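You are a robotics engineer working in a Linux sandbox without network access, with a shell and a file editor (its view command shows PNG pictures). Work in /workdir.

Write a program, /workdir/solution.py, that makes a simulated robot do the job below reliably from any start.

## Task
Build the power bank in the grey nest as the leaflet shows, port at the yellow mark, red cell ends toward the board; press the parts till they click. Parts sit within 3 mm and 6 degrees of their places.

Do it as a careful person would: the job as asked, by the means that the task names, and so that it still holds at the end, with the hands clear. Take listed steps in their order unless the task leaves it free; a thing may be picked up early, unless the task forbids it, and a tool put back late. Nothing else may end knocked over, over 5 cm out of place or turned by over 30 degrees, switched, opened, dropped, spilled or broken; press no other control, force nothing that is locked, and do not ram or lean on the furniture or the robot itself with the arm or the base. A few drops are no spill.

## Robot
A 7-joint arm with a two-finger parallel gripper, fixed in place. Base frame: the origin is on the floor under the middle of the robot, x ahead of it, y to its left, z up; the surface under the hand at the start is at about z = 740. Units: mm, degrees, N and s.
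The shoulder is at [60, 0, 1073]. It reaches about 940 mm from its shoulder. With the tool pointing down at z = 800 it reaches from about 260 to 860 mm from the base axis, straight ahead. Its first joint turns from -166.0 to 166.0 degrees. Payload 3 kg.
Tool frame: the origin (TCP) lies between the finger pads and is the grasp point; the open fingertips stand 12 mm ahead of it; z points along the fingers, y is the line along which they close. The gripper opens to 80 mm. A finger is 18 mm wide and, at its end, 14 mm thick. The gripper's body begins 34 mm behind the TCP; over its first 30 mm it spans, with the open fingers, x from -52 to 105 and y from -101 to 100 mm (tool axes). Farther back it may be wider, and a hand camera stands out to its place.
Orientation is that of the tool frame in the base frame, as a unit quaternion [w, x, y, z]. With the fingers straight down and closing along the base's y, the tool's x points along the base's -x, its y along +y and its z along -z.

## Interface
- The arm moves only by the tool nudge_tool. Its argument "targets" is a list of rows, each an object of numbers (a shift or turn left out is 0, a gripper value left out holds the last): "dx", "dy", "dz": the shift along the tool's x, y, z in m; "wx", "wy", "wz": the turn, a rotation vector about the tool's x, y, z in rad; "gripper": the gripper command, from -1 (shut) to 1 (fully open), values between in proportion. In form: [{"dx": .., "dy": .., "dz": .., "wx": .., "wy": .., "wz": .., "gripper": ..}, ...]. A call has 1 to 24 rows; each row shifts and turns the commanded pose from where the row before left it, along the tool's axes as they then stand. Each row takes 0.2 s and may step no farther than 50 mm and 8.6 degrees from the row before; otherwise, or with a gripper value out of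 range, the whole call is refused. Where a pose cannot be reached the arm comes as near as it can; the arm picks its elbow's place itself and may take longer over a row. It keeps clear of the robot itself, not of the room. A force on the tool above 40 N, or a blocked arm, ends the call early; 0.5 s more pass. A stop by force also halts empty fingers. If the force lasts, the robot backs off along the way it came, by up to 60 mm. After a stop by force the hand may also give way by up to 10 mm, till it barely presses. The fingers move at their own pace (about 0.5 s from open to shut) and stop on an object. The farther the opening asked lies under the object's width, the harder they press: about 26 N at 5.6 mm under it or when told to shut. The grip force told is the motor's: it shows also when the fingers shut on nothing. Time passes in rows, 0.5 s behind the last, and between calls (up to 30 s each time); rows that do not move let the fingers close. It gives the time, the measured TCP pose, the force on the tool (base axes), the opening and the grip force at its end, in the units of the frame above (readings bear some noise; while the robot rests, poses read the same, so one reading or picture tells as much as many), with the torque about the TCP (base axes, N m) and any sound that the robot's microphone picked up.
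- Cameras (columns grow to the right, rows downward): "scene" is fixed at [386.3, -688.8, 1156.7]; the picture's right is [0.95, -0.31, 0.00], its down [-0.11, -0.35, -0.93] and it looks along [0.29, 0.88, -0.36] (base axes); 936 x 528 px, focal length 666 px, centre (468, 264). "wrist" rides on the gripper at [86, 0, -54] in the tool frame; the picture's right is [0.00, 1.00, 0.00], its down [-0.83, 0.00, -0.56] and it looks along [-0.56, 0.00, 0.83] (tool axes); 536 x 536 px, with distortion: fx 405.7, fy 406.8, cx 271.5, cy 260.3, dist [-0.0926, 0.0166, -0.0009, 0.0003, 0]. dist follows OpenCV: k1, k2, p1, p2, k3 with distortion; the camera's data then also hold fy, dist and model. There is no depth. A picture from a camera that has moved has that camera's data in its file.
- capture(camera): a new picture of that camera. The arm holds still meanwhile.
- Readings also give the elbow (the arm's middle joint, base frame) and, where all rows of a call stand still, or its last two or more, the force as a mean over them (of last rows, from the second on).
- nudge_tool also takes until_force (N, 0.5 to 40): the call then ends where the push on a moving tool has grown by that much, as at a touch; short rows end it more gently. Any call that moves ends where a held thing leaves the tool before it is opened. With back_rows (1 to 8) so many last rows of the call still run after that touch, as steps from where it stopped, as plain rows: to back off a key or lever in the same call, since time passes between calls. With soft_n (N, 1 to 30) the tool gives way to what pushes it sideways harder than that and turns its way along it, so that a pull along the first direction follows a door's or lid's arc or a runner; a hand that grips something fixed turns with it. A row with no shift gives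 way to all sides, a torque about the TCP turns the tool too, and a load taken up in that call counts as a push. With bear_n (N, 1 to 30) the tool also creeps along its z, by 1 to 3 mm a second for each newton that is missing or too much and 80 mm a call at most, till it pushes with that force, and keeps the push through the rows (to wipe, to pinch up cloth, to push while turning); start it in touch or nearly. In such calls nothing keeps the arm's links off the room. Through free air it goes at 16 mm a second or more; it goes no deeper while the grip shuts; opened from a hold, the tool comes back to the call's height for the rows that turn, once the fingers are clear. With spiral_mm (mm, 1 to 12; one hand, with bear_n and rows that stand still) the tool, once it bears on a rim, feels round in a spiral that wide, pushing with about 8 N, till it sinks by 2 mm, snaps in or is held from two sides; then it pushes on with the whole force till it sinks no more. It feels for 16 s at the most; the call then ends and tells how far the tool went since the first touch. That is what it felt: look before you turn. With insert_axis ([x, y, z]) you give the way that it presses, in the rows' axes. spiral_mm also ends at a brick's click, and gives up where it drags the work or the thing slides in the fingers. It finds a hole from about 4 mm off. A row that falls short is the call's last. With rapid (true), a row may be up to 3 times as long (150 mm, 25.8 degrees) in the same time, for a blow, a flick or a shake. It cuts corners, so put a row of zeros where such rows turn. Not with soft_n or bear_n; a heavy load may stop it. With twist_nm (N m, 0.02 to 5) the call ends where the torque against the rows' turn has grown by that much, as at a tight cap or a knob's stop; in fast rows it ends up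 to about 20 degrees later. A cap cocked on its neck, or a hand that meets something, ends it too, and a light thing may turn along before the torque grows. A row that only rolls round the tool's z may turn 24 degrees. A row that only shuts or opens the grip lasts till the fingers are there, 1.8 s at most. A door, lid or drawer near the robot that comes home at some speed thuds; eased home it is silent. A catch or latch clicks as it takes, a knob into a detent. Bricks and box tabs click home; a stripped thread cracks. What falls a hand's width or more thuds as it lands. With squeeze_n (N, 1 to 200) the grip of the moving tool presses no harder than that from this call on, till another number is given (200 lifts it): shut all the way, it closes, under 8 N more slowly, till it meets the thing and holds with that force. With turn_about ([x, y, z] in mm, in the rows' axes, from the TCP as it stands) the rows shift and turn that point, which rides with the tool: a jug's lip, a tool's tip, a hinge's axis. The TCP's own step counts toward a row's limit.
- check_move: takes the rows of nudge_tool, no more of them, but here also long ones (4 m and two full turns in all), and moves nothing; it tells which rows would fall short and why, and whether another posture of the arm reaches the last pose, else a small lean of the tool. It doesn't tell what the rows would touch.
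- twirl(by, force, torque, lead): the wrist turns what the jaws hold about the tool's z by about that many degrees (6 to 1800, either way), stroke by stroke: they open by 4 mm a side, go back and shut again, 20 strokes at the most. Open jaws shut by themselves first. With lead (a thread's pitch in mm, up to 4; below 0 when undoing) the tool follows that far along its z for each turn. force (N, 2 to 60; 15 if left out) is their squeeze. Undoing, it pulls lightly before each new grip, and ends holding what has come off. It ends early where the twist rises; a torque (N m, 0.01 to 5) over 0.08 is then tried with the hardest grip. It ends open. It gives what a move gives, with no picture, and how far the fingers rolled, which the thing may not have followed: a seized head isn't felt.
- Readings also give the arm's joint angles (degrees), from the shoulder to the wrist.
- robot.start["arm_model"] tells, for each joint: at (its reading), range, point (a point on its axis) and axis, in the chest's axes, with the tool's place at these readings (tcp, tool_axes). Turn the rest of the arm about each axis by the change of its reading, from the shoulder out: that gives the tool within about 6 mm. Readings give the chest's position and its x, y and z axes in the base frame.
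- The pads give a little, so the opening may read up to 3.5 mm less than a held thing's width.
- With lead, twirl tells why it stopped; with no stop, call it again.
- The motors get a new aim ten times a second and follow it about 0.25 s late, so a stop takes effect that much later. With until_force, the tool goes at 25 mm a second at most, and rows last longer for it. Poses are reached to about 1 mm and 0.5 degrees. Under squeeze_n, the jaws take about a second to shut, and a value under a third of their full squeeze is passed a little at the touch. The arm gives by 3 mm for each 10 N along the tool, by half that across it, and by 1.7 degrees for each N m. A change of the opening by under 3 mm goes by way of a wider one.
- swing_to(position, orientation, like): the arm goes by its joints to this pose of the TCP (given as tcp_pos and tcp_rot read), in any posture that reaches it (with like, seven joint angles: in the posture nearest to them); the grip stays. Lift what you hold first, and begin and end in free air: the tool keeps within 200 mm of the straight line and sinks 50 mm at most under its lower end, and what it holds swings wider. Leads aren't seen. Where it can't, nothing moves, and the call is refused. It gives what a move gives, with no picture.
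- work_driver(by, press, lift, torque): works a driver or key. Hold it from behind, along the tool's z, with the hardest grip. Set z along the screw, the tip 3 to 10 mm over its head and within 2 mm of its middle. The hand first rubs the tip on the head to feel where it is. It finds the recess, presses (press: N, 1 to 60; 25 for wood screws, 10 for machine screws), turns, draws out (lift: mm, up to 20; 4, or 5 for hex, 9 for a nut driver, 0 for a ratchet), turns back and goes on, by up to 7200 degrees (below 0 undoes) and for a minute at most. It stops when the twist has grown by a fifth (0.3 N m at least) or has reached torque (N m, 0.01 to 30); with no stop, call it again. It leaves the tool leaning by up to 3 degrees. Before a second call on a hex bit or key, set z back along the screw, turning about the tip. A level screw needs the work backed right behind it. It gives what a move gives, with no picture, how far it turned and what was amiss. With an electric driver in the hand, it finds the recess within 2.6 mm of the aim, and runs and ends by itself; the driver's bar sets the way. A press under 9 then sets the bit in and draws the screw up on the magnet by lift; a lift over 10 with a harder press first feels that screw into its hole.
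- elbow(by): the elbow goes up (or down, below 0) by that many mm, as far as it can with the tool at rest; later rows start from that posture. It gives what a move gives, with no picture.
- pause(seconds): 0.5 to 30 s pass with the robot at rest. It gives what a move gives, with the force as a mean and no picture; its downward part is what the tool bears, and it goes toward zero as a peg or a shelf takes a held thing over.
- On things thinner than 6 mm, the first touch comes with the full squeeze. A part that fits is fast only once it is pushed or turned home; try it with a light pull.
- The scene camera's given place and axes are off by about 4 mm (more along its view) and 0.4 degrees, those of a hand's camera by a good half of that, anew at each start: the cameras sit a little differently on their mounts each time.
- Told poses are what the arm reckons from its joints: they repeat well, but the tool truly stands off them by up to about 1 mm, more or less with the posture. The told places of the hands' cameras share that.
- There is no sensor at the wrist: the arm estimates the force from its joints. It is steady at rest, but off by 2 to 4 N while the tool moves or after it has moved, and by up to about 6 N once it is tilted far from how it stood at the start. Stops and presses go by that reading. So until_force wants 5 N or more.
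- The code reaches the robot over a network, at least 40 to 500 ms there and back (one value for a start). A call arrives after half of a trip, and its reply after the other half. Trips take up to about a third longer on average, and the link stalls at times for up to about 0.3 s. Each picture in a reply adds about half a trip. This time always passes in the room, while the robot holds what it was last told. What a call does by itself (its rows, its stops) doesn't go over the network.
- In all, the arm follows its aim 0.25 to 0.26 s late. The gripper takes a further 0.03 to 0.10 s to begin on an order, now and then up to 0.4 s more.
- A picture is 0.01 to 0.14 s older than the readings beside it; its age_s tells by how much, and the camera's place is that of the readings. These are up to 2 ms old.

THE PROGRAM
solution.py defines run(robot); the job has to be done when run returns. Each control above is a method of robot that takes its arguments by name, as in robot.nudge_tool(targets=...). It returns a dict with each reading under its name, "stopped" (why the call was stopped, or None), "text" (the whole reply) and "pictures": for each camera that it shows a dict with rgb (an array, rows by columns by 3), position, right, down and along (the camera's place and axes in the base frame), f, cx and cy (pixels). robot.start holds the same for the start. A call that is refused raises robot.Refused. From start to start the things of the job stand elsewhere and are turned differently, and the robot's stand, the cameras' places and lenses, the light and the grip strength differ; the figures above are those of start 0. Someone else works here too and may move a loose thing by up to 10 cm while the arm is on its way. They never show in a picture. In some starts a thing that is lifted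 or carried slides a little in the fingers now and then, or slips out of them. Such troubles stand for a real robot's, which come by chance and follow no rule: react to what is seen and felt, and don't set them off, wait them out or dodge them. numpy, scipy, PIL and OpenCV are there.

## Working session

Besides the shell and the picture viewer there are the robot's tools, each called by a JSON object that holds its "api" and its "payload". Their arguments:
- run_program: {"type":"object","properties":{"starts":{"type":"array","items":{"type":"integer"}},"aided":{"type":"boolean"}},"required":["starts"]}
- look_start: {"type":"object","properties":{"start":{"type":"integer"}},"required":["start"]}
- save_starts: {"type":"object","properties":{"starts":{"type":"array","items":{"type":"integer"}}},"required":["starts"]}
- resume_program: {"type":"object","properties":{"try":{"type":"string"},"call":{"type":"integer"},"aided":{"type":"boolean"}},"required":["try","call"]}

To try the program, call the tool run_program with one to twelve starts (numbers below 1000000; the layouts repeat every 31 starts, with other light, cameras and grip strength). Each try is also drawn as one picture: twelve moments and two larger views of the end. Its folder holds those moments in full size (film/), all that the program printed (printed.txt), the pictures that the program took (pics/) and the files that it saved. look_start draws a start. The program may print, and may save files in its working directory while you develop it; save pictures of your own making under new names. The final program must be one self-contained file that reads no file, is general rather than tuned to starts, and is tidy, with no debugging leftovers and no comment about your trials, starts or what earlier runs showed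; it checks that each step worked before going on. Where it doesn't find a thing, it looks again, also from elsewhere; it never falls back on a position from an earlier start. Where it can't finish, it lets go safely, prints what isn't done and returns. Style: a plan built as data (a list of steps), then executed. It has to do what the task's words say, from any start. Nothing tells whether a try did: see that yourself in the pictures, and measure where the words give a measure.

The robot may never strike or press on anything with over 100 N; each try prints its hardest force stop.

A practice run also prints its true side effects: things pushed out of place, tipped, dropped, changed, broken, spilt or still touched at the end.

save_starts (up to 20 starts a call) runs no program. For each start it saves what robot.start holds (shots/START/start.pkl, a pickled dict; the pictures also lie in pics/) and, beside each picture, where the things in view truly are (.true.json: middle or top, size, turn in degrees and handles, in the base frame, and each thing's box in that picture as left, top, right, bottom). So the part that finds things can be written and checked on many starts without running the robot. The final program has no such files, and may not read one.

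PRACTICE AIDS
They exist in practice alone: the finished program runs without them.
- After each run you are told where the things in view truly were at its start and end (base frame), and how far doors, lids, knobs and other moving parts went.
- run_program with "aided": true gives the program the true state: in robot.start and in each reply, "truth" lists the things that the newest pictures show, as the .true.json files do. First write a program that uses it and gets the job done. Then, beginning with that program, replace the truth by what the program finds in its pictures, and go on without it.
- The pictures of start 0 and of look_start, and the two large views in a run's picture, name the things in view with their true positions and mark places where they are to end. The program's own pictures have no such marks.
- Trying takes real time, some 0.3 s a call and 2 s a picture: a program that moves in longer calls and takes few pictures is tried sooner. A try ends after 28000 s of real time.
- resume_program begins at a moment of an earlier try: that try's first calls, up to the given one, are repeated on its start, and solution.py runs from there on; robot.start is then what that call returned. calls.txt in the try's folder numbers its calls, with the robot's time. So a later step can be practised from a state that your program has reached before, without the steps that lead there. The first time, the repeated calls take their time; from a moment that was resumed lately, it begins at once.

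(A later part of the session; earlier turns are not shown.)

```bash
cd /workdir/dev; ls -la; cat build.sh; wc -l p*.py; cat p1_geom.py p2_parts.py
```

```text
total 16304
drwxr-xr-x 2 agent agent    4096 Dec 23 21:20 .
drwxr-xr-x 7 agent agent    4096 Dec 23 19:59 ..
-rw-r--r-- 1 agent agent 1192682 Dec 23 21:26 a.png
-rw-r--r-- 1 agent agent  685541 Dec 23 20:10 a1.png
-rw-r--r-- 1 agent agent  702412 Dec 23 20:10 a18.png
-rw-r--r-- 1 agent agent  596191 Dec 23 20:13 b.png
-rw-r--r-- 1 agent agent    3293 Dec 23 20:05 ba.py
-rw-r--r-- 1 agent agent    2161 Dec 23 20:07 base.py
-rwxr-xr-x 1 agent agent     302 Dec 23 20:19 build.sh
-rw-r--r-- 1 agent agent    1549 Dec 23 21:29 exp1.py
-rw-r--r-- 1 agent agent    2414 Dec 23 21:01 exp_base.py
-rw-r--r-- 1 agent agent 3276465 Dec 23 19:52 m_scene_0.png
-rw-r--r-- 1 agent agent 3307470 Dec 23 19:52 m_scene_1.png
-rw-r--r-- 1 agent agent 2080852 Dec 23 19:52 m_scene_2.png
-rw-r--r-- 1 agent agent 2405795 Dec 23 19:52 m_wrist_0.png
-rw-r--r-- 1 agent agent 2220280 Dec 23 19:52 m_wrist_1.png
-rw-r--r-- 1 agent agent    8735 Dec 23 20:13 models_dev.py
-rw-r--r-- 1 agent agent    1138 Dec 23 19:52 mont.py
-rw-r--r-- 1 agent agent     682 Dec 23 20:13 o18
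-rw-r--r-- 1 agent agent    2183 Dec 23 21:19 off.py
-rw-r--r-- 1 agent agent    5425 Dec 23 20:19 p1_geom.py
-rw-r--r-- 1 agent agent    8726 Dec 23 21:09 p2_parts.py
-rw-r--r-- 1 agent agent    6728 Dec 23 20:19 p3_view.py
-rw-r--r-- 1 agent agent    8171 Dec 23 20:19 p4_find.py
-rw-r--r-- 1 agent agent    4514 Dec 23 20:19 p5_arm.py
-rw-r--r-- 1 agent agent   22344 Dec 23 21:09 p6_job.py
-rw-r--r-- 1 agent agent    3753 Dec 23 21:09 p9_dev.py
-rw-r--r-- 1 agent agent     455 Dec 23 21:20 show.py
-rw-r--r-- 1 agent agent   55908 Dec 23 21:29 sol.py
-rw-r--r-- 1 agent agent     998 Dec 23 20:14 t1.py
-rw-r--r-- 1 agent agent     775 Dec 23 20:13 t2.py
-rw-r--r-- 1 agent agent    1895 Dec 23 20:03 util.py
-rw-r--r-- 1 agent agent    2805 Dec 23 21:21 x.py
#!/bin/bash
cd /workdir/dev
cat p1_geom.py p2_parts.py p3_view.py p4_find.py p5_arm.py p6_job.py > sol.py
cp sol.py ../solution.py
if [ "$1" != "final" ]; then
cat p9_dev.py >> ../solution.py
[ -n "$1" ] && cat "$1" >> ../solution.py
fi
python3 -c "import ast;ast.parse(open('../solution.py').read())"
  144 p1_geom.py
  175 p2_parts.py
  128 p3_view.py
  176 p4_find.py
  114 p5_arm.py
  475 p6_job.py
   61 p9_dev.py
 1273 total
from dataclasses import dataclass

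import cv2
import numpy as np
from scipy.spatial import ConvexHull
from scipy.spatial.transform import Rotation

# ---------------------------------------------------------------- poses (4 x 4, mm and degrees)

X, Y, Z = np.eye(3)


def pose(position=(0, 0, 0), rotation=None):
    T = np.eye(4)
    T[:3, 3] = position
    if rotation is not None:
        T[:3, :3] = rotation
    return T


def shift(x=0.0, y=0.0, z=0.0):
    return pose((x, y, z))


def turn(axis, degrees):
    return pose(rotation=Rotation.from_rotvec(np.radians(degrees) * np.asarray(axis, float)).as_matrix())


def inv(T):
    return pose(-T[:3, :3].T @ T[:3, 3], T[:3, :3].T)


def apply(T, points):
    return np.asarray(points, float) @ T[:3, :3].T + T[:3, 3]


def twist(vector):
    """The pose of six numbers: a shift and a rotation vector."""
    return pose(vector[:3], Rotation.from_rotvec(np.radians(vector[3:])).as_matrix())


def untwist(T):
    return np.r_[T[:3, 3], np.degrees(Rotation.from_matrix(T[:3, :3]).as_rotvec())]


def heading(T):
    return np.degrees(np.arctan2(T[1, 0], T[0, 0]))


def wrap(degrees):
    return (degrees + 180) % 360 - 180


def unit(v):
    return v / (np.linalg.norm(v, axis=-1, keepdims=True) + 1e-12)


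# ---------------------------------------------------------------- shapes made of convex bodies

def layer(x0, x1, y0, y1, z, radius=0.0, steps=3):
    """Corners of a level rectangle, rounded by radius."""
    points = []
    for k, (x, y) in enumerate([(x1 - radius, y1 - radius), (x0 + radius, y1 - radius),
                                (x0 + radius, y0 + radius), (x1 - radius, y0 + radius)]):
        for a in np.pi / 2 * (k + np.linspace(0, 1, steps + 1 if radius else 1)):
            points.append((x + radius * np.cos(a), y + radius * np.sin(a), z))
    return np.array(points)


def box(x0, x1, y0, y1, z0, z1, radius=0.0):
    return np.vstack([layer(x0, x1, y0, y1, z, radius) for z in (z0, z1)])


def lathe(x, y, profile, sides=20):
    """Corners of an upright round body; profile lists (radius, z)."""
    a = np.arange(sides) * 2 * np.pi / sides
    return np.vstack([np.c_[x + r * np.cos(a), y + r * np.sin(a), np.full(sides, z)] for r, z in profile])


class Convex:
    def __init__(self, corners, colour):
        hull = ConvexHull(corners)
        self.corners, self.colour = corners, np.array(colour, float)
        _, first = np.unique(hull.equations.round(5), axis=0, return_index=True)
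        self.planes = hull.equations[first]
        self.edges = [np.delete(face, k) for i, face in enumerate(hull.simplices)
                      for k, j in enumerate(hull.neighbors[i])
                      if i < j and hull.equations[i, :3] @ hull.equations[j, :3] < 0.99999]
        self.centre = (corners.min(0) + corners.max(0)) / 2
        self.radius = np.linalg.norm(corners - self.centre, axis=1).max()

    def span(self, origin, rays):
        """Where rays enter and leave the body."""
        slope = rays @ self.planes[:, :3].T
        t = -(self.planes[:, :3] @ origin + self.planes[:, 3]) / np.where(slope == 0, 1e-12, slope)
        return np.where(slope < 0, t, -1e9).max(1), np.where(slope < 0, 1e9, t).min(1)


class Shape:
    """Convex bodies, each given as (corners, colour, pocket, ...) with pockets as (corners, colour)."""

    def __init__(self, bodies):
        self.bodies = [(Convex(*b[:2]), [Convex(*p) for p in b[2:]]) for b in bodies]
        pieces = [c for body, pockets in self.bodies for c in (body, *pockets)]
        starts = np.cumsum([0] + [len(c.corners) for c in pieces])
        self.corners = np.vstack([c.corners for c in pieces])
        self.edges = np.vstack([np.array(c.edges) + s for c, s in zip(pieces, starts)])
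        self.low, self.high = self.corners.min(0), self.corners.max(0)
        self.centre = (self.low + self.high) / 2

    def trace(self, origin, rays):
        """Depth and colour of what rays meet first."""
        depth, colour = np.full(len(rays), np.inf), np.zeros_like(rays)
        directions = unit(rays)
        for body, pockets in self.bodies:
            offset = body.centre - origin
            i = np.flatnonzero(offset @ offset - (directions @ offset) ** 2 < body.radius ** 2)
            if not len(i):
                continue
            t, out = body.span(origin, rays[i])
            c = np.tile(body.colour, (len(i), 1))
            for pocket in pockets:
                t0, t1 = pocket.span(origin, rays[i])
                through = (t0 < t + 1e-3) & (t < t1)
                t[through], c[through] = t1[through] + 1e-3, pocket.colour
            hit = (t < out) & (t > 0) & (t < depth[i])
            depth[i[hit]], colour[i[hit]] = t[hit], c[hit]
        return depth, colour

    def edge_points(self, spacing):
        """Points along all edges, as pairs of corner numbers and the share of the way between them."""
        length = np.linalg.norm(np.diff(self.corners[self.edges], axis=1)[:, 0], axis=1)
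        ends = np.cumsum(length)
        at = np.arange(spacing / 2, ends[-1], spacing)
        k = np.searchsorted(ends, at)
        return self.edges[k], 1 - (ends[k] - at) / length[k]


def merged(scene):
    """One shape from several (shape, pose)."""
    return Shape([(apply(T, body.corners), body.colour, *[(apply(T, p.corners), p.colour) for p in pockets])
                  for shape, T in scene for body, pockets in shape.bodies])


# ---------------------------------------------------------------- what the things look like
# Each has z = 0 at its foot (the cell at its axis) and x toward its port end or red end.

GREEN, DARK_GREEN, BOARD_GREEN, MIRROR = (98, 122, 45), (30, 36, 20), (32, 78, 48), (45, 70, 55)
BLACK, VOID, GREY, STEEL, WHITE = (40, 40, 40), (5, 5, 5), (90, 90, 90), (135, 137, 135), (175, 175, 165)
YELLOW, RED, PURPLE, ORANGE, BLUE = (175, 140, 35), (135, 42, 38), (72, 52, 120), (155, 85, 42), (75, 130, 180)


def both_sides(corners):
    return [corners, corners * [1, -1, 1]]


def along_x(profile, sides):
    return apply(turn(Y, 90), lathe(0, 0, profile, sides))


def shell_body(*levels):
    return np.vstack([layer(inset - 59.9, 59.9 - inset, inset - 26.4, 26.4 - inset, z, 3.9 - inset / 2)
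                      for z, inset in levels])


BRACKETS = [half * [s, 1, 1] for s in (1, -1)
            for arm in (box(38.6, 67.7, 27.1, 34.2, 8, 17.4), box(60.6, 67.7, 5.1, 34.2, 8, 17.4))
            for half in both_sides(arm)]
NEST = Shape([(box(-83.6, 83.6, -47.7, 47.7, 0, 9.2), GREY), (box(72, 81.1, -26.1, 26.1, 8, 9.25), YELLOW),
              (box(-105.3, 105.3, -11.5, 11.5, 0, 3.4), GREY), *[(b, GREY) for b in BRACKETS]])
DIVIDERS = [np.vstack([box(20.2, 23.3, -22, 22, 2, 15), layer(21.5, 23.3, -22, 22, 17.7)]),
            np.vstack([box(-54, -50.3, -22, 22, 2, 15), layer(-54, -51.6, -22, 22, 17.7)])]
RIB = box(-40, 10, -1.4, 1.4, 2, 13.1)
LOWER = Shape([(shell_body((0, 1.6), (1.6, 0), (13.2, 0), (13.85, 0.65)), GREEN,
                (box(-57.6, 57.6, -24, 24, 2.95, 13.85, 2), GREEN)),
               (RIB, GREEN), *[(d, BLACK) for d in DIVIDERS],
               *[(b, colour) for mark, colour in [(box(4.75, 16.6, 5.25, 19.35, 2, 3), RED),
                                                  (box(6.7, 14.7, 11.3, 13.3, 2, 3.05), WHITE),
                                                  (box(9.7, 11.7, 8.3, 16.3, 2, 3.05), WHITE),
                                                  (box(-44.7, -36.9, 11.4, 13.2, 2, 3), BLACK)]
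                 for b in both_sides(mark)]])
CELL = Shape([(along_x([(9.6, -34.7), (10.4, -33.9), (10.4, 22.2)], 32), PURPLE),
              (along_x([(10.4, 22.2), (10.4, 33.7), (9.6, 34.5)], 32), RED),
              (along_x([(8.1, -34.75), (8.1, -34)], 16), (100, 105, 108))])
BOARD = Shape([(box(-15.5, 12.3, -21.9, 21.9, 0, 1.2, 1), BOARD_GREEN,
                *[(hole, BOARD_GREEN) for hole in both_sides(lathe(4.4, 16, [(2.15, -0.01), (2.15, 1.2)], 12))]),
               (box(1.5, 15.75, -6.95, 6.95, 1.2, 8.95), MIRROR), (box(1.5, 15.75, -6.95, 6.95, 8.95, 9.05), STEEL),
               (box(-12.05, -3.1, -8.4, 8.4, 1.2, 9.3), BLACK, (box(-9.3, -5.8, -5.3, 5.3, 3, 9.3), VOID)),
               (box(-11.5, -5.6, -19.5, -13.5, 1.2, 4.4), MIRROR), (box(-11.5, -5.6, -19.5, -13.5, 4.4, 4.5), STEEL),
               (lathe(-8.55, -16.5, [(1.55, 4.5), (1.55, 12.15)], 8), BLACK),
               (box(-12.9, -5.2, 12.05, 19.75, 1.2, 5.5), (60, 60, 62))])
DISPLAY = Shape([(box(-8.05, 8.05, -10.05, 10.05, 6, 13.8), (85, 88, 84)),
                 (box(-8.05, 8.05, -10.05, 10.05, 13.8, 13.9), WHITE), (box(-6.5, 6.5, -8, 8, 13, 13.95), BLACK),
                 *[(box(-4, 4, y - 1.25, y + 1.25, 13, 14), BLUE) for y in (-5.3, -1.77, 1.77, 5.3)],
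                 (box(-1.27, 1.27, -5, 5, 0, 6), (60, 55, 25))])
UPPER = Shape([(shell_body((4.8, 0), (17.2, 0), (18.4, 1.2)), GREEN,
                (box(25.85, 39.45, -8.33, 8.33, 4, 18.4), DARK_GREEN),
                (lathe(31.7, -16.55, [(4.15, 4), (4.15, 18.4)]), DARK_GREEN))])
BUTTON = Shape([(lathe(0, 0, [(6.5, 8.5), (6.5, 12.7), (5.8, 13.4)], 24), ORANGE),
                (lathe(0, 0, [(3.73, 0), (3.73, 8.5)], 16), ORANGE)])


def solid(*bodies):
    return [Convex(corners, GREY) for corners in bodies]


@dataclass
class Grip:
    """The pads close along axis on a width, centred on point; the fingertips go bite past it."""
    axis: np.ndarray
    width: float
    point: tuple
    bite: float
    fitting: bool = True


@dataclass
class Kind:
    """A kind of part. gap is how far above its seat it may be let go, already guided."""
    colour: str
    shape: Shape
    solids: list
    grips: list
    gap: float
    symmetries: list
    rests: list
    round_about: int = -1


UPRIGHT = [np.eye(4)]
KINDS = {
    "lower shell": Kind(
        "green", LOWER,
        solid(box(-60, 60, -26.5, 26.5, 0, 3), *both_sides(box(-60, 60, 24, 26.5, 0, 14)),
              box(57.5, 60, -26.5, 26.5, 0, 14), box(-60, -57.5, -26.5, 26.5, 0, 14), RIB, *DIVIDERS,
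              *both_sides(lathe(44.4, 16, [(1.8, 3), (1.8, 12.8)], 6))),
        [Grip(Y, 53, (x, 0, 9), 5) for x in (0, -15, 15)], 1.0, UPRIGHT, UPRIGHT),
    "cell": Kind(
        "purple", CELL, solid(along_x([(10.5, -35), (10.5, 35)], 16)),
        [Grip(X, 70, (0, 0, 0), 0)] + [Grip(Y, 21, (x, 0, 0), 5, False) for x in (0, -18, 18)],
        7.0, [turn(X, a) for a in range(0, 360, 3)], [shift(z=10.5)], round_about=0),
    "board": Kind(
        "dark green", BOARD,
        solid(box(-15.5, 12.3, -22, 22, 0, 1.4), box(1.5, 15.8, -7, 7, 0, 9.2), box(-12, -3.1, -8.4, 8.4, 0, 9.3),
              box(-11.5, -5.6, -19.5, -13.5, 0, 4.5), box(-10.2, -7, -18.1, -14.9, 0, 12.2),
              box(-13, -5.2, 12, 19.8, 0, 5.5)),
        [Grip(Y, 14, (7.2, 0, 6.5), 2.0)], 5.0, UPRIGHT, UPRIGHT),
    "display": Kind(
        "light blue", DISPLAY, solid(box(-8, 8, -10, 10, 6, 14), box(-1.3, 1.3, -5, 5, 0, 6)),
        [Grip(Y, 20, (0, 0, 11), 2)], 3.0, [np.eye(4), turn(Z, 180)], UPRIGHT),
    "upper shell": Kind(
        "green", UPPER, solid(box(-60, 60, -26.5, 26.5, 0, 18.4)),
        [Grip(Y, 53, (x, 0, 12), 5) for x in (0, -15, 15)], 1.0, UPRIGHT, UPRIGHT),
    "button": Kind(
        "orange", BUTTON, solid(lathe(0, 0, [(6.5, 8.5), (6.5, 13.5)], 12), lathe(0, 0, [(3.8, 0), (3.8, 8.5)], 8)),
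        [Grip(turn(Z, a)[:3, 1], 13, (0, 0, 11), 1.8) for a in range(0, 180, 15)], 4.0,
        [turn(Z, a) for a in range(0, 360, 15)], UPRIGHT, round_about=2),
}

# ---------------------------------------------------------------- the plan


@dataclass
class Step:
    """Put a part at its seat (in the lower shell's frame) and press at these points of the part."""
    label: str
    kind: str
    seat: np.ndarray
    presses: list


SHELL_IN_NEST = shift(z=9.1)
PLAN = [
    Step("lower shell into the nest", "lower shell", np.eye(4), [(-15, 0, 13.1)]),
    Step("first cell", "cell", shift(-15.05, 12.4, 13.3), [(0, 0, 10.5)]),
    Step("second cell", "cell", shift(-15.05, -12.4, 13.3), [(0, 0, 10.5)]),
    Step("circuit board", "board", shift(40.1, 0, 6), [(6, 0, 9.1)]),
    Step("display module", "display", shift(32.55, 0, 9.3), [(1, 0, 14)]),
    Step("upper shell", "upper shell", shift(0, 0, 9.9), [(0, 0, 18.4)]),
    Step("push button", "button", shift(31.7, -16.55, 19.7), [(0, 0, 13.4)]),
]

# ---------------------------------------------------------------- the hand (tool frame)

DOWN = pose(rotation=np.diag([-1.0, 1, -1]))
MOUNT = shift(85.7, 0, -54.9) @ turn(Y, -34.2) @ turn(Z, 90)
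TIP = 12.0


def surface(corners, spacing):
    """Points all over a body given by two layers of four corners."""
    sides = corners[1] - corners[0], corners[3] - corners[0], corners[4] - corners[0]
    u, v, w = np.meshgrid(*[np.linspace(0, 1, int(np.linalg.norm(s) / spacing) + 2) for s in sides])
    outer = (u % 1 == 0) | (v % 1 == 0) | (w % 1 == 0)
    u, v, w = u[outer, None], v[outer, None], w[outer, None]
    low, high = [(c[0] * (1 - u) + c[1] * u) * (1 - v) + (c[3] * (1 - u) + c[2] * u) * v
                 for c in (corners[:4], corners[4:])]
    return low * (1 - w) + high * w


FINGER_SHANK = np.vstack([layer(-9, 9, 8, 15.5, -5), layer(-10.5, 10.5, 10, 28, -25)])
FINGER_POINTS = np.vstack([surface(box(-9, 9, 0, 14, -5, TIP), 2.5), surface(FINGER_SHANK, 6),
                           surface(box(-10.5, 10.5, 0, 28, -36, -25), 8)])
BODY_POINTS = np.vstack([surface(np.vstack([layer(-22, 22, -101, 101, -34), layer(-32, 32, -101, 101, -120)]), 16),
                         surface(box(-52, -25, -50, 50, -105, -56), 16),
                         apply(MOUNT, surface(box(-14, 14, -14, 14, -28, 3), 12)),
                         surface(box(-75, 75, -75, 75, -270, -125), 50)])
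FINGER = Shape([(b, (58, 58, 58)) for b in (box(-9, 9, -0.1, 8.3, -5.6, 11.3), box(-9, 9, 8.3, 15.5, -5.6, 11.3),
                                            FINGER_SHANK, box(-11, 11, 13, 30, -45, -22))])


def hand_points(opening):
    return np.vstack([*both_sides(FINGER_POINTS + Y * opening / 2), BODY_POINTS])


def fingers(tool, opening):
    return [(FINGER, tool @ side @ shift(y=opening / 2)) for side in (np.eye(4), turn(Z, 180))]
```

```bash
cd /workdir/dev; cat p3_view.py p4_find.py
```

```text
# ---------------------------------------------------------------- pictures

TABLE_Z = 740.0
TABLE_COLOUR = np.array([65.0, 88.0, 108.0])
CHROMA = np.eye(3) - 0.8 / 3


class View:
    """A picture without lens distortion, balanced so that the table has its usual colour."""

    def __init__(self, picture):
        rgb = picture["rgb"]
        self.f = picture["f"]
        self.size = np.array(rgb.shape[1::-1]) + 40
        self.middle = self.size / 2
        lens = np.array([[self.f, 0, picture["cx"]], [0, picture.get("fy", self.f), picture["cy"]], [0, 0, 1]])
        ideal = np.array([[self.f, 0, self.middle[0]], [0, self.f, self.middle[1]], [0, 0, 1]])
        u, v = cv2.initUndistortRectifyMap(lens, np.array(picture.get("dist", np.zeros(5))), None, ideal,
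                                           tuple(map(int, self.size)), cv2.CV_32FC1)
        self.valid = (u > 1) & (v > 1) & (u < rgb.shape[1] - 2) & (v < rgb.shape[0] - 2)
        self.valid[[0, -1]] = self.valid[:, [0, -1]] = False
        image = cv2.remap(rgb.astype(np.float32), u, v, cv2.INTER_CUBIC, borderMode=cv2.BORDER_REPLICATE)
        r, g, b = cv2.blur(image, (5, 5))[::4, ::4].reshape(-1, 3).T
        table = (b > 1.25 * r) & (g > 1.12 * r) & (b > 1.03 * g) & (b > 35)
        if table.sum() > 300:
            image *= (TABLE_COLOUR / [np.median(c[table]) for c in (r, g, b)]).astype(np.float32)
        self.image = cv2.GaussianBlur(np.maximum(image, 0), (0, 0), 0.6)
        axes = Rotation.from_matrix(np.c_[picture["right"], picture["down"], picture["along"]]).as_matrix()
        self.told = pose(picture["position"], axes)
        self.camera = self.told
        self.hand = []

    def project(self, points):
        p = apply(inv(self.camera), points)
        return self.f * p[..., :2] / np.maximum(p[..., 2:], 1e-3) + self.middle

    def rays(self, pixels):
        return np.c_[(pixels - self.middle) / self.f, np.ones(len(pixels))] @ self.camera[:3, :3].T

    def on_level(self, pixels, z):
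        rays = self.rays(np.atleast_2d(pixels))
        return self.camera[:3, 3] + rays * ((z - self.camera[2, 3]) / np.minimum(rays[:, 2:], -1e-3))

    def inside(self, pixels):
        p = np.clip(np.round(pixels), 0, self.size - 1).astype(int)
        return self.valid[p[..., 1], p[..., 0]]

    def sample(self, pixels):
        p = pixels.astype(np.float32)
        return cv2.remap(self.image, p[..., 0], p[..., 1], cv2.INTER_LINEAR, borderMode=cv2.BORDER_REPLICATE)

    def covered(self, scene, rim):
        """Mask of the pixels that the (shape, pose) in scene take up, widened by rim pixels."""
        mask = np.zeros(self.valid.shape, np.uint8)
        for shape, T in scene:
            for body, _ in shape.bodies:
                corners = apply(T, body.corners)
                corners = corners[apply(inv(self.camera), corners)[:, 2] > 10]
                if len(corners) > 2:
                    cv2.fillConvexPoly(mask, cv2.convexHull(self.project(corners).astype(np.int32)), 1)
        return cv2.dilate(mask, np.ones((rim, rim), np.uint8)) > 0

    def render(self, scene, pixels):
        """Depth, expected colour and number of the (shape, pose) in scene seen at pixels; the hand comes last."""
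        rays = self.rays(pixels)
        depth, owner = np.full(len(rays), 1e6), np.full(len(rays), -1)
        colour = np.tile(TABLE_COLOUR, (len(rays), 1))
        for k, (shape, T) in enumerate(list(scene) + self.hand):
            d, c = shape.trace(apply(inv(T), self.camera[:3, 3]), rays @ T[:3, :3])
            hit = d < depth
            depth[hit], colour[hit], owner[hit] = d[hit], c[hit], k
        return depth, colour, owner


class Outline:
    """The edges of a shape that stand out in a view, with the step in colour expected across each."""

    def __init__(self, view, shape, T, others=(), clearance=2.0):
        distance = np.linalg.norm(apply(T, shape.centre) - view.camera[:3, 3])
        pairs, share = shape.edge_points(2.5 * distance / view.f)
        a, b = shape.corners[pairs[:, 0]], shape.corners[pairs[:, 1]]
        points = a + share[:, None] * (b - a)
        world = apply(T, points)
        pixels = view.project(world)
        along = view.project(apply(T, points + 0.05 * unit(b - a))) - pixels
        normals = unit(along)[:, ::-1] * [1, -1]
        depth = apply(inv(view.camera), world)[:, 2]
        i = np.flatnonzero(view.inside(pixels) & (depth > 20))
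        scene = [(shape, T), *others]

        def sides(offset):
            both = np.vstack([pixels[i] - offset * normals[i], pixels[i] + offset * normals[i]])
            return [x.reshape(2, len(i), *x.shape[1:]) for x in view.render(scene, both)]

        d, c, owner = sides(0.08)
        step = (c[1] - c[0]) @ CHROMA
        keep = ((np.abs(d - depth[i]) < 1.5) & (owner == 0)).any(0) & (np.linalg.norm(step, axis=1) > 7)
        i, c, step = i[keep], c[:, keep], step[keep]
        _, wide, _ = sides(clearance)
        keep = np.linalg.norm((wide - c) @ CHROMA, axis=2).max(0) < 0.5 * np.linalg.norm(step, axis=1)
        i = i[keep]
        self.view, self.step = view, step[keep]
        self.points, self.normals, self.pairs, self.share = points[i], normals[i], pairs[i], share[i]

    def search(self, T, reach):
        """Finds each edge within reach pixels of where the pose T puts it."""
        pixels = self.view.project(apply(T, self.points))
        offsets = np.arange(-reach - 1.5, reach + 1.51, 0.5)
        across = pixels[:, None] + offsets[None, :, None] * self.normals[:, None]
        side = self.normals[:, None, ::-1] * [1, -1]
        profile = sum(self.view.sample(across + k * side) for k in (-1, 0, 1)) / 3
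        change = (profile[:, 4:] - profile[:, :-4]) @ CHROMA
        size = np.linalg.norm(self.step, axis=1)
        slope = np.einsum("nkc,nc->nk", change, self.step / size[:, None])
        likeness = slope / (np.linalg.norm(change, axis=2) + 1e-6)
        mid = slope[:, 1:-1]
        peak = (mid >= slope[:, :-2]) & (mid > slope[:, 2:]) & (likeness[:, 1:-1] > 0.6)
        strength = np.minimum(mid / size[:, None], 0.6)
        merit = np.where(peak, strength * (1 - 0.5 * (offsets[3:-3] / reach) ** 2), 0)
        n, k = np.arange(len(pixels)), merit.argmax(1)
        left, top, right = slope[n, k], slope[n, k + 1], slope[n, k + 2]
        found = offsets[k + 3] + 0.25 * np.clip((right - left) / (2 * top - left - right + 1e-6), -1, 1)
        self.targets = pixels + found[:, None] * self.normals
        seen = (merit[n, k] > 0.1) & (top > 2.5) & self.view.inside(self.targets)
        self.weights = seen * np.clip(top / 15, 0.3, 1)

    def errors(self, T):
        return ((self.view.project(apply(T, self.points)) - self.targets) * self.normals).sum(1)


def robust(errors, scale):
    return 1 / (1 + (errors / scale) ** 2)


def solve(errors_of, weights, spread, x, scale):
    """A few robust Gauss-Newton steps; spread says how far each unknown is expected to be from zero."""
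    for _ in range(4):
        errors = errors_of(x)
        slopes = np.stack([errors_of(x + 0.01 * d) - errors for d in np.eye(len(x))], axis=1) / 0.01
        w = weights * robust(errors, scale)
        x = x - np.linalg.solve(slopes.T @ (w[:, None] * slopes) + np.diag(spread ** -2.0),
                                slopes.T @ (w * errors) + x / spread ** 2)
    return x


def evidence(outlines):
    """Weights of the edge points; the errors of one view go together, so their sum is limited."""
    return np.concatenate([o.weights * min(8, 500 / max(o.weights.sum(), 1)) for o in outlines])


def agreement(outlines, T):
    hits = np.concatenate([(o.weights > 0) & (np.abs(o.errors(T)) < 1) for o in outlines])
    return hits.sum() / max(len(hits), 20)


def fit(views, shape, T, spread, others=(), axes=np.eye(4), reaches=(6, 3, 2), start=None):
    """Moves a shape from T till its edges lie on the pictures'; spread holds six freedoms along axes.

    Returns the pose and the share of the edges that agree with it.
    """
    pivot = pose(apply(T, shape.centre), axes[:3, :3])
    rest = inv(pivot) @ T

    def moved(x):
        return pivot @ twist(x) @ rest

    x = np.zeros(6) if start is None else untwist(inv(pivot) @ start @ inv(rest))
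    for reach in reaches:
        outlines = [o for o in (Outline(v, shape, moved(x), others) for v in views) if len(o.points)]
        if not outlines:
            return T, 0.0
        for o in outlines:
            o.search(moved(x), reach)
        x = solve(lambda x: np.concatenate([o.errors(moved(x)) for o in outlines]),
                  evidence(outlines), np.array(spread, float), x, reach / 4)
    return moved(x), agreement(outlines, moved(x))


def calibrate(views, nest):
    """Finds the nest and the camera's error on its mount from views all round the nest."""
    spread = np.array([20, 20, 0.7, 0.1, 0.1, 10, 3, 3, 6, 0.4, 0.4, 0.4])
    x = np.zeros(12)

    def settle(x):
        for view in views:
            view.camera = view.told @ twist(x[6:])
        return nest @ twist(x[:6])

    for reach in (20, 12, 7, 4, 3, 2):
        T = settle(x)
        outlines = [o for o in (Outline(v, NEST, T) for v in views) if len(o.points)]
        for o in outlines:
            o.search(T, reach)
        x = solve(lambda x: np.concatenate([o.errors(T) for T in [settle(x)] for o in outlines]),
                  evidence(outlines), spread, x, reach / 4)
    return settle(x), twist(x[6:]), agreement(outlines, settle(x))


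def tone(colours):
    level = colours.mean(-1, keepdims=True) + 15
    return np.concatenate([(colours + 15) / level, 0.35 * np.log(level)], axis=-1)


def unlikeness(a, b):
    return np.minimum(np.linalg.norm(a - b, axis=-1), 0.45)


def match(view, shape, T, slack, others=()):
    """Slides the shape's picture by up to slack mm. Returns how well it explains the view, and the slide."""
    corners = view.project(apply(T, shape.corners))
    low, high = corners.min(0), corners.max(0)
    step = np.sqrt(np.prod(high - low) / 350)
    pixels = np.stack(np.meshgrid(*[np.arange(a + step / 2, b, step) for a, b in zip(low, high)]), -1).reshape(-1, 2)
    _, colour, owner = view.render([(shape, T), *others], pixels)
    own = (owner == 0) & view.inside(pixels)
    if own.sum() < 20:
        return -1.0, np.zeros(2)
    scale = view.f / np.linalg.norm(T[:3, 3] - view.camera[:3, 3])
    slides = scale * slack * np.stack(np.meshgrid(*[np.linspace(-1, 1, 13)] * 2), -1).reshape(-1, 2)
    seen = tone(view.sample(slides[:, None] + pixels[own]))
    gain = (unlikeness(seen, tone(TABLE_COLOUR)) - unlikeness(seen, tone(colour[own]))).sum(1)
    return gain.max() * (step / scale) ** 2, slides[gain.argmax()]


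def colour_mask(view, name):
    r, g, b = np.moveaxis(view.image + 4, -1, 0)
    mask = {
        "green": lambda: (b < 0.72 * g) & (r > 0.62 * g) & (r < 0.98 * g),
        "dark green": lambda: (r < 0.72 * g) & (b < 0.9 * g) & (b > r),
        "purple": lambda: (r > 1.04 * g) & (b > 1.3 * g),
        "orange": lambda: (g < 0.72 * r) & (g > 0.42 * r) & (b < 0.75 * g),
        "yellow": lambda: (g < 0.95 * r) & (g > 0.7 * r) & (b < 0.55 * g),
        "light blue": lambda: (g - cv2.medianBlur(np.clip(g, 0, 255).astype(np.uint8), 61) > 18) & (b > 0.85 * g),
        "white": lambda: (r > 85) & (b < 1.12 * r) & (b > 0.72 * r) & (g < 1.15 * r),
        "black": lambda: (g < 52) & (b < 1.25 * r) & (b > 0.85 * r) & (g < 1.2 * r),
        "table": lambda: (b > 1.25 * r) & (b > 1.08 * g) & (g > 1.1 * r),
    }[name]()
    return mask & view.valid & ~view.covered(view.hand, 9)


def blobs(view, name, z, smallest, largest, hidden=()):
    """Outlines, on the level z, of the patches of a colour whose area in square mm lies in a range."""
    mask = (colour_mask(view, name) & ~view.covered(hidden, 5)).astype(np.uint8)
    mask = cv2.morphologyEx(mask, cv2.MORPH_CLOSE, np.ones((5, 5), np.uint8))
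    found = []
    for contour in cv2.findContours(mask, cv2.RETR_EXTERNAL, cv2.CHAIN_APPROX_NONE)[0]:
        if cv2.contourArea(contour) > 8:
            outline = view.on_level(contour[:, 0].astype(float), z)[:, :2].astype(np.float32)
            if smallest < cv2.contourArea(outline) < largest and np.linalg.norm(outline.mean(0)) < 1150:
                found.append(outline)
    return found


def middle_of(outline):
    return np.array(cv2.minAreaRect(outline)[0])


def locate(view, shape, rests, spot, slack, others=(), yaws=range(0, 360, 15), spread=(10, 10, 0.7, 0.2, 0.2, 15)):
    """The best pose of a shape lying near a spot on the table: (pose, agreement, explained area)."""
    tried = []
    for rest in rests:
        centre = apply(rest, shape.centre)
        middle = np.array([*spot, TABLE_Z + centre[2]])
        for yaw in yaws:
            T = shift(*spot, TABLE_Z) @ turn(Z, yaw) @ shift(-centre[0], -centre[1]) @ rest
            gain, slide = match(view, shape, T, slack, others)
            tried.append((gain, pose(view.on_level(view.project(middle) + slide, middle[2])[0] - middle) @ T))
    tried.sort(key=lambda t: -t[0])
    results = []
    for gain, T in tried[:4]:
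        if gain > 0.5 * tried[0][0]:
            T, agrees = fit([view], shape, T, spread, others, reaches=(8, 5, 3, 2))
            results.append((T, agrees, match(view, shape, T, 0.3, others)[0]))
    return max(results, key=lambda r: r[1] * r[2], default=(None, 0.0, 0.0))


def find_leaflet(views):
    """The leaflet's stand as (shape, pose), from the line where its white sheet meets the table."""
    points = []
    for view in views:
        white = cv2.morphologyEx(colour_mask(view, "white").astype(np.uint8), cv2.MORPH_OPEN, np.ones((3, 3)))
        _, labels, stats, _ = cv2.connectedComponentsWithStats(white)
        sheet = (stats[labels, cv2.CC_STAT_AREA] > 1500) & (labels > 0)
        rows, columns = np.nonzero(sheet[6:] & ~sheet[5:-1] & colour_mask(view, "table")[:-6])
        points.append(view.on_level(np.c_[columns, rows + 5.5], TABLE_Z)[:, :2])
    points = np.vstack(points)
    points = points[np.linalg.norm(points, axis=1) < 1300]
    if len(points) < 60:
        return None
    best = np.zeros(len(points), bool)
    for a, b in points[np.random.default_rng(0).integers(len(points), size=(500, 2))]:
        near = np.abs((points - a) @ (unit(b - a)[::-1] * [1, -1])) < 3
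        if np.linalg.norm(b - a) > 120 and near.sum() > best.sum():
            best = near
    if best.sum() < 60:
        return None
    centre = points[best].mean(0)
    away = np.linalg.svd(points[best] - centre, full_matrices=False)[2][1]
    T = shift(*centre, TABLE_Z) @ turn(Z, np.degrees(np.arctan2(*(away * np.sign(away @ centre))[::-1])))
    left, right = np.percentile((points[best] - centre) @ T[:2, 1], [0.5, 99.5])
    left, right = min(left, right - 420) - 5, max(right, left + 420) + 5
    return Shape([(np.vstack([layer(-1, 195, left, right, 0), layer(133, 140, left, right, 267)]), WHITE)]), T
```

```bash
cd /workdir/dev; cat p5_arm.py p9_dev.py
```

```text
# ---------------------------------------------------------------- the arm

YAW_RANGE = (-108, 198)
LONGEST_REACH = 716.0


class Unfinished(Exception):
    """The job cannot go on."""


def attitude(yaw, lean=(0, 0)):
    """The tool pointing down, turned by yaw and then leant by a level rotation vector."""
    return twist([0, 0, 0, *lean, 0]) @ turn(Z, yaw) @ DOWN


def lean_of(tool):
    axis = np.cross(-Z, tool[:3, 2])
    return unit(axis)[:2] * np.degrees(np.arctan2(np.linalg.norm(axis), -tool[2, 2]))


def raised(T, height):
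    return shift(z=height) @ T


class Arm:
    def __init__(self, robot):
        self.robot = robot
        self.shoulder = np.array(robot.start["chest position"]) + robot.start["arm_model"]["point"][1]
        self.camera_error = np.eye(4)
        self.bias = np.zeros(3)
        self.clicks = 0
        self.note(robot.start)
        self.view_of(robot.start["pictures"]["wrist"])

    def note(self, reply):
        w, x, y, z = reply["tcp_rot"]
        self.told = np.array(reply["tcp_pos"])
        self.tool = pose(self.told + self.bias, Rotation.from_quat([x, y, z, w]).as_matrix())
        self.opening, self.force = reply["opening"], np.array(reply["force"])
        self.stopped = reply["stopped"]
        self.clicks += "click" in reply["text"]

    def view_of(self, picture):
        view = View(picture)
        self.tool = view.tool = view.told @ inv(MOUNT)
        self.bias = self.tool[:3, 3] - self.told
        view.camera = view.told @ self.camera_error
        view.hand = fingers(self.tool, self.opening)
        return view

    def look(self):
        return self.view_of(self.robot.capture(camera="wrist")["pictures"]["wrist"])

    def bearing(self, position):
        x, y = position[:2] - self.shoulder[:2]
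        return np.degrees(np.arctan2(y, x))

    def wrist_turn(self, tool):
        """The tool's yaw against the direction in which the arm stretches."""
        yaw = heading(inv(attitude(0, lean_of(tool)) @ inv(DOWN)) @ tool @ inv(DOWN))
        return wrap(yaw - self.bearing(tool[:3, 3]) - 45) + 45

    def stretch(self, tool):
        """Distance from the shoulder to the wrist."""
        offset = tool[:3, 3] - 207 * tool[:3, 2] - self.shoulder
        along = offset @ tool[:3, 2]
        return np.hypot(along, np.sqrt(offset @ offset - along ** 2) - 88)

    def reaches(self, tool, spare=0.0):
        return (280 < self.stretch(tool) < LONGEST_REACH - spare
                and YAW_RANGE[0] + spare < self.wrist_turn(tool) < YAW_RANGE[1] - spare)

    def between(self, a, b, step=45.0):
        """Poses from a to b, turning the way that the wrist can."""
        yaws = [self.wrist_turn(T) + self.bearing(T[:3, 3]) for T in (a, b)]
        first, last = [np.r_[T[:3, 3], yaw, lean_of(T)] for T, yaw in zip((a, b), yaws)]
        change = last - first
        count = max(np.linalg.norm(change[:3]) / step, (abs(change[3]) + np.linalg.norm(change[4:])) / 8, 1)
        return [pose(v[:3]) @ attitude(v[3], v[4:]) for v in np.linspace(first, last, int(np.ceil(count)) + 1)[1:]]

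    def follow(self, poses, opening=None, still=3, **options):
        """Goes through the poses; tells whether nothing stopped it."""
        rows = []
        for a, b in zip([self.tool] + poses, poses):
            v = untwist(inv(a) @ b)
            rows.append(dict(zip(("dx", "dy", "dz", "wx", "wy", "wz"),
                                 map(float, np.r_[v[:3] / 1000, np.radians(v[3:])]))))
        rows += [{"dx": 0.0} for _ in range(still)]
        if opening is not None:
            rows[0]["gripper"] = float(np.clip(opening / 40 - 1, -1, 1))
        for i in range(0, len(rows), 24):
            self.note(self.robot.nudge_tool(targets=rows[i:i + 24], **options))
            if self.stopped:
                return False
        return True

    def move(self, goal, step=45.0, **options):
        return self.follow(self.between(self.tool, goal, step), **options)

    def trim(self, goal, tolerance=0.3):
        """Corrects what the arm's friction leaves of a move."""
        for _ in range(5):
            error = untwist(inv(goal @ shift(z=TIP)) @ self.tool @ shift(z=TIP))
            level = (goal[:3, :3] @ error[:3]) * [1, 1, 0.4]
            if np.linalg.norm(level) < tolerance and np.abs(error[3:]).max() < 0.4:
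                break
            if not self.move(goal):
                return False
        return True

    def grip(self, opening, **options):
        self.follow([], opening, still=4, **options)




# ======== dev hooks
import pickle, time, traceback, sys
_LOG=[]; _T0=time.time(); _PICS=[]; _TRUTH=[None]
_F=open('log.txt','w')
def _p(*a): print(*a,file=_F,flush=True)
_print=print
def print(*a,**k):
    if 'file' in k: return _print(*a,**k)
    _p('>>',*a); _print(' '.join(map(str,a))[:110])
def _f(T): return f"{np.round(T[:3,3],2).tolist()} yaw {heading(T):.2f} tilt {np.degrees(np.arccos(np.clip(T[2,2],-1,1))):.1f}"
_vo=Arm.view_of
def _view_of(self,picture):
    b=self.bias.copy(); v=_vo(self,picture); v.n=len(_PICS); _PICS.append((picture,self.opening,self.camera_error)); _p(f'  PIC {v.n} dbias {np.round(self.bias-b,2)}'); return v
Arm.view_of=_view_of
_fit=fit
def fit(views,shape,T,spread,others=(),axes=np.eye(4),reaches=(6,3,2),start=None):
    R,q=_fit(views,shape,T,spread,others,axes,reaches,start)
    who=sys._getframe(1).f_code.co_name
    name=next((k for k,v in KINDS.items() if v.shape is shape),'nest' if shape is NEST else 'whole')
    _LOG.append((views[-1].n,who,name,R,q))
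    if who not in('locate','find_nest','try_hold') and reaches!=(2,):
        pv=pose(apply(T,shape.centre),axes[:3,:3]); _p(f'    fit {who} {name} q {q:.2f} d {np.round(untwist(inv(pv)@R@inv(T)@pv),2)} -> {_f(R)}')
    return R,q
def _tr(r): return [(t['name'][:7],t.get('centre'),t.get('yaw'),t.get('tilt')) for t in r.get('truth',[]) if 'leaf' not in t['name']]
def _look(self):
    r=self.robot.capture(camera='wrist'); self.truth=r.get('truth',[]); v=self.view_of(r['pictures']['wrist']); _TRUTH.append((v.n,self.truth))
    if r.get('heard'): _p('  !! capture heard',r['heard'])
    return v
Arm.look=_look
_cal=calibrate
def calibrate(v,n):
    r=_cal(v,n); _p('CAL',_f(r[0]),np.round(untwist(r[1]),2),round(r[2],2)); return r
_note=Arm.note; _N=[0]
def _nt(self,reply):
    _note(self,reply); self.reply=reply
    ex={k:v for k,v in reply.items() if k not in('stopped','text','time_s','tcp_pos','tcp_rot','force','torque','opening','gripper_force','joint angles','elbow',"joints allow a turn about the tool's z of",'chest position','chest axes','truth','pictures','arm_model','taken','mean force','stops so far')}
    if ex or reply['stopped']: _p('  !!',ex or reply['stopped'])
Arm.note=_nt
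_fo=Arm.follow
def _follow(self,poses,opening=None,still=3,**o):
    r=_fo(self,poses,opening,still,**o); f=sys._getframe(1)
    while f.f_code.co_name in('move','grip'): f=f.f_back
    e=np.r_[self.tool[:3,3]-poses[-1][:3,3],untwist(pose(rotation=self.tool[:3,:3]@poses[-1][:3,:3].T))[3:]] if poses else np.zeros(0)
    _p(f"  t{self.reply['time_s']} {f.f_code.co_name} n{len(poses)} at {np.round(self.tool[:3,3],1).tolist()} err {np.round(e,1).tolist()} F {self.force.tolist()} op {self.opening} gf {self.reply['gripper_force']} {o or ''}"+(f" J {self.reply['joint angles']}" if f.f_code.co_name=='travel' else ''))
    return r
Arm.follow=_follow
def _wrap(name,show):
    g=getattr(Job,name)
    def w(self,*a,**k):
        r=g(self,*a,**k); show(self,r,*a); return r
    setattr(Job,name,w)
_wrap('survey',lambda s,r:_p('SURVEY',*[f'\n   {p.name} {_f(p.pose)}' for p in s.loose],'\n   leaflet',s.leaflet and (_f(s.leaflet[1]),s.leaflet[0].low,s.leaflet[0].high),'clutter',[np.round(c[0][0].centre[:2]).tolist() for c in s.clutter]))
_wrap('pick',lambda s,r,p,st:_p('PICKED',p.name,'lean',np.round(lean_of(s.arm.tool),1),'turn',round(s.arm.wrist_turn(s.arm.tool)),'stretch',round(s.arm.stretch(s.arm.tool)),'fitting',r.fitting))
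_wrap('carry_out',lambda s,r,st:_p('DONE',st.label,'clicks',s.arm.clicks,'cpu',round(time.process_time())))
_run=run
def run(robot):
    try: _run(robot)
    except Exception: traceback.print_exc(file=sys.stdout)
    pickle.dump((_PICS,_LOG),open('dev.pkl','wb')); pickle.dump(_TRUTH[1:],open('truth.pkl','wb'))
```

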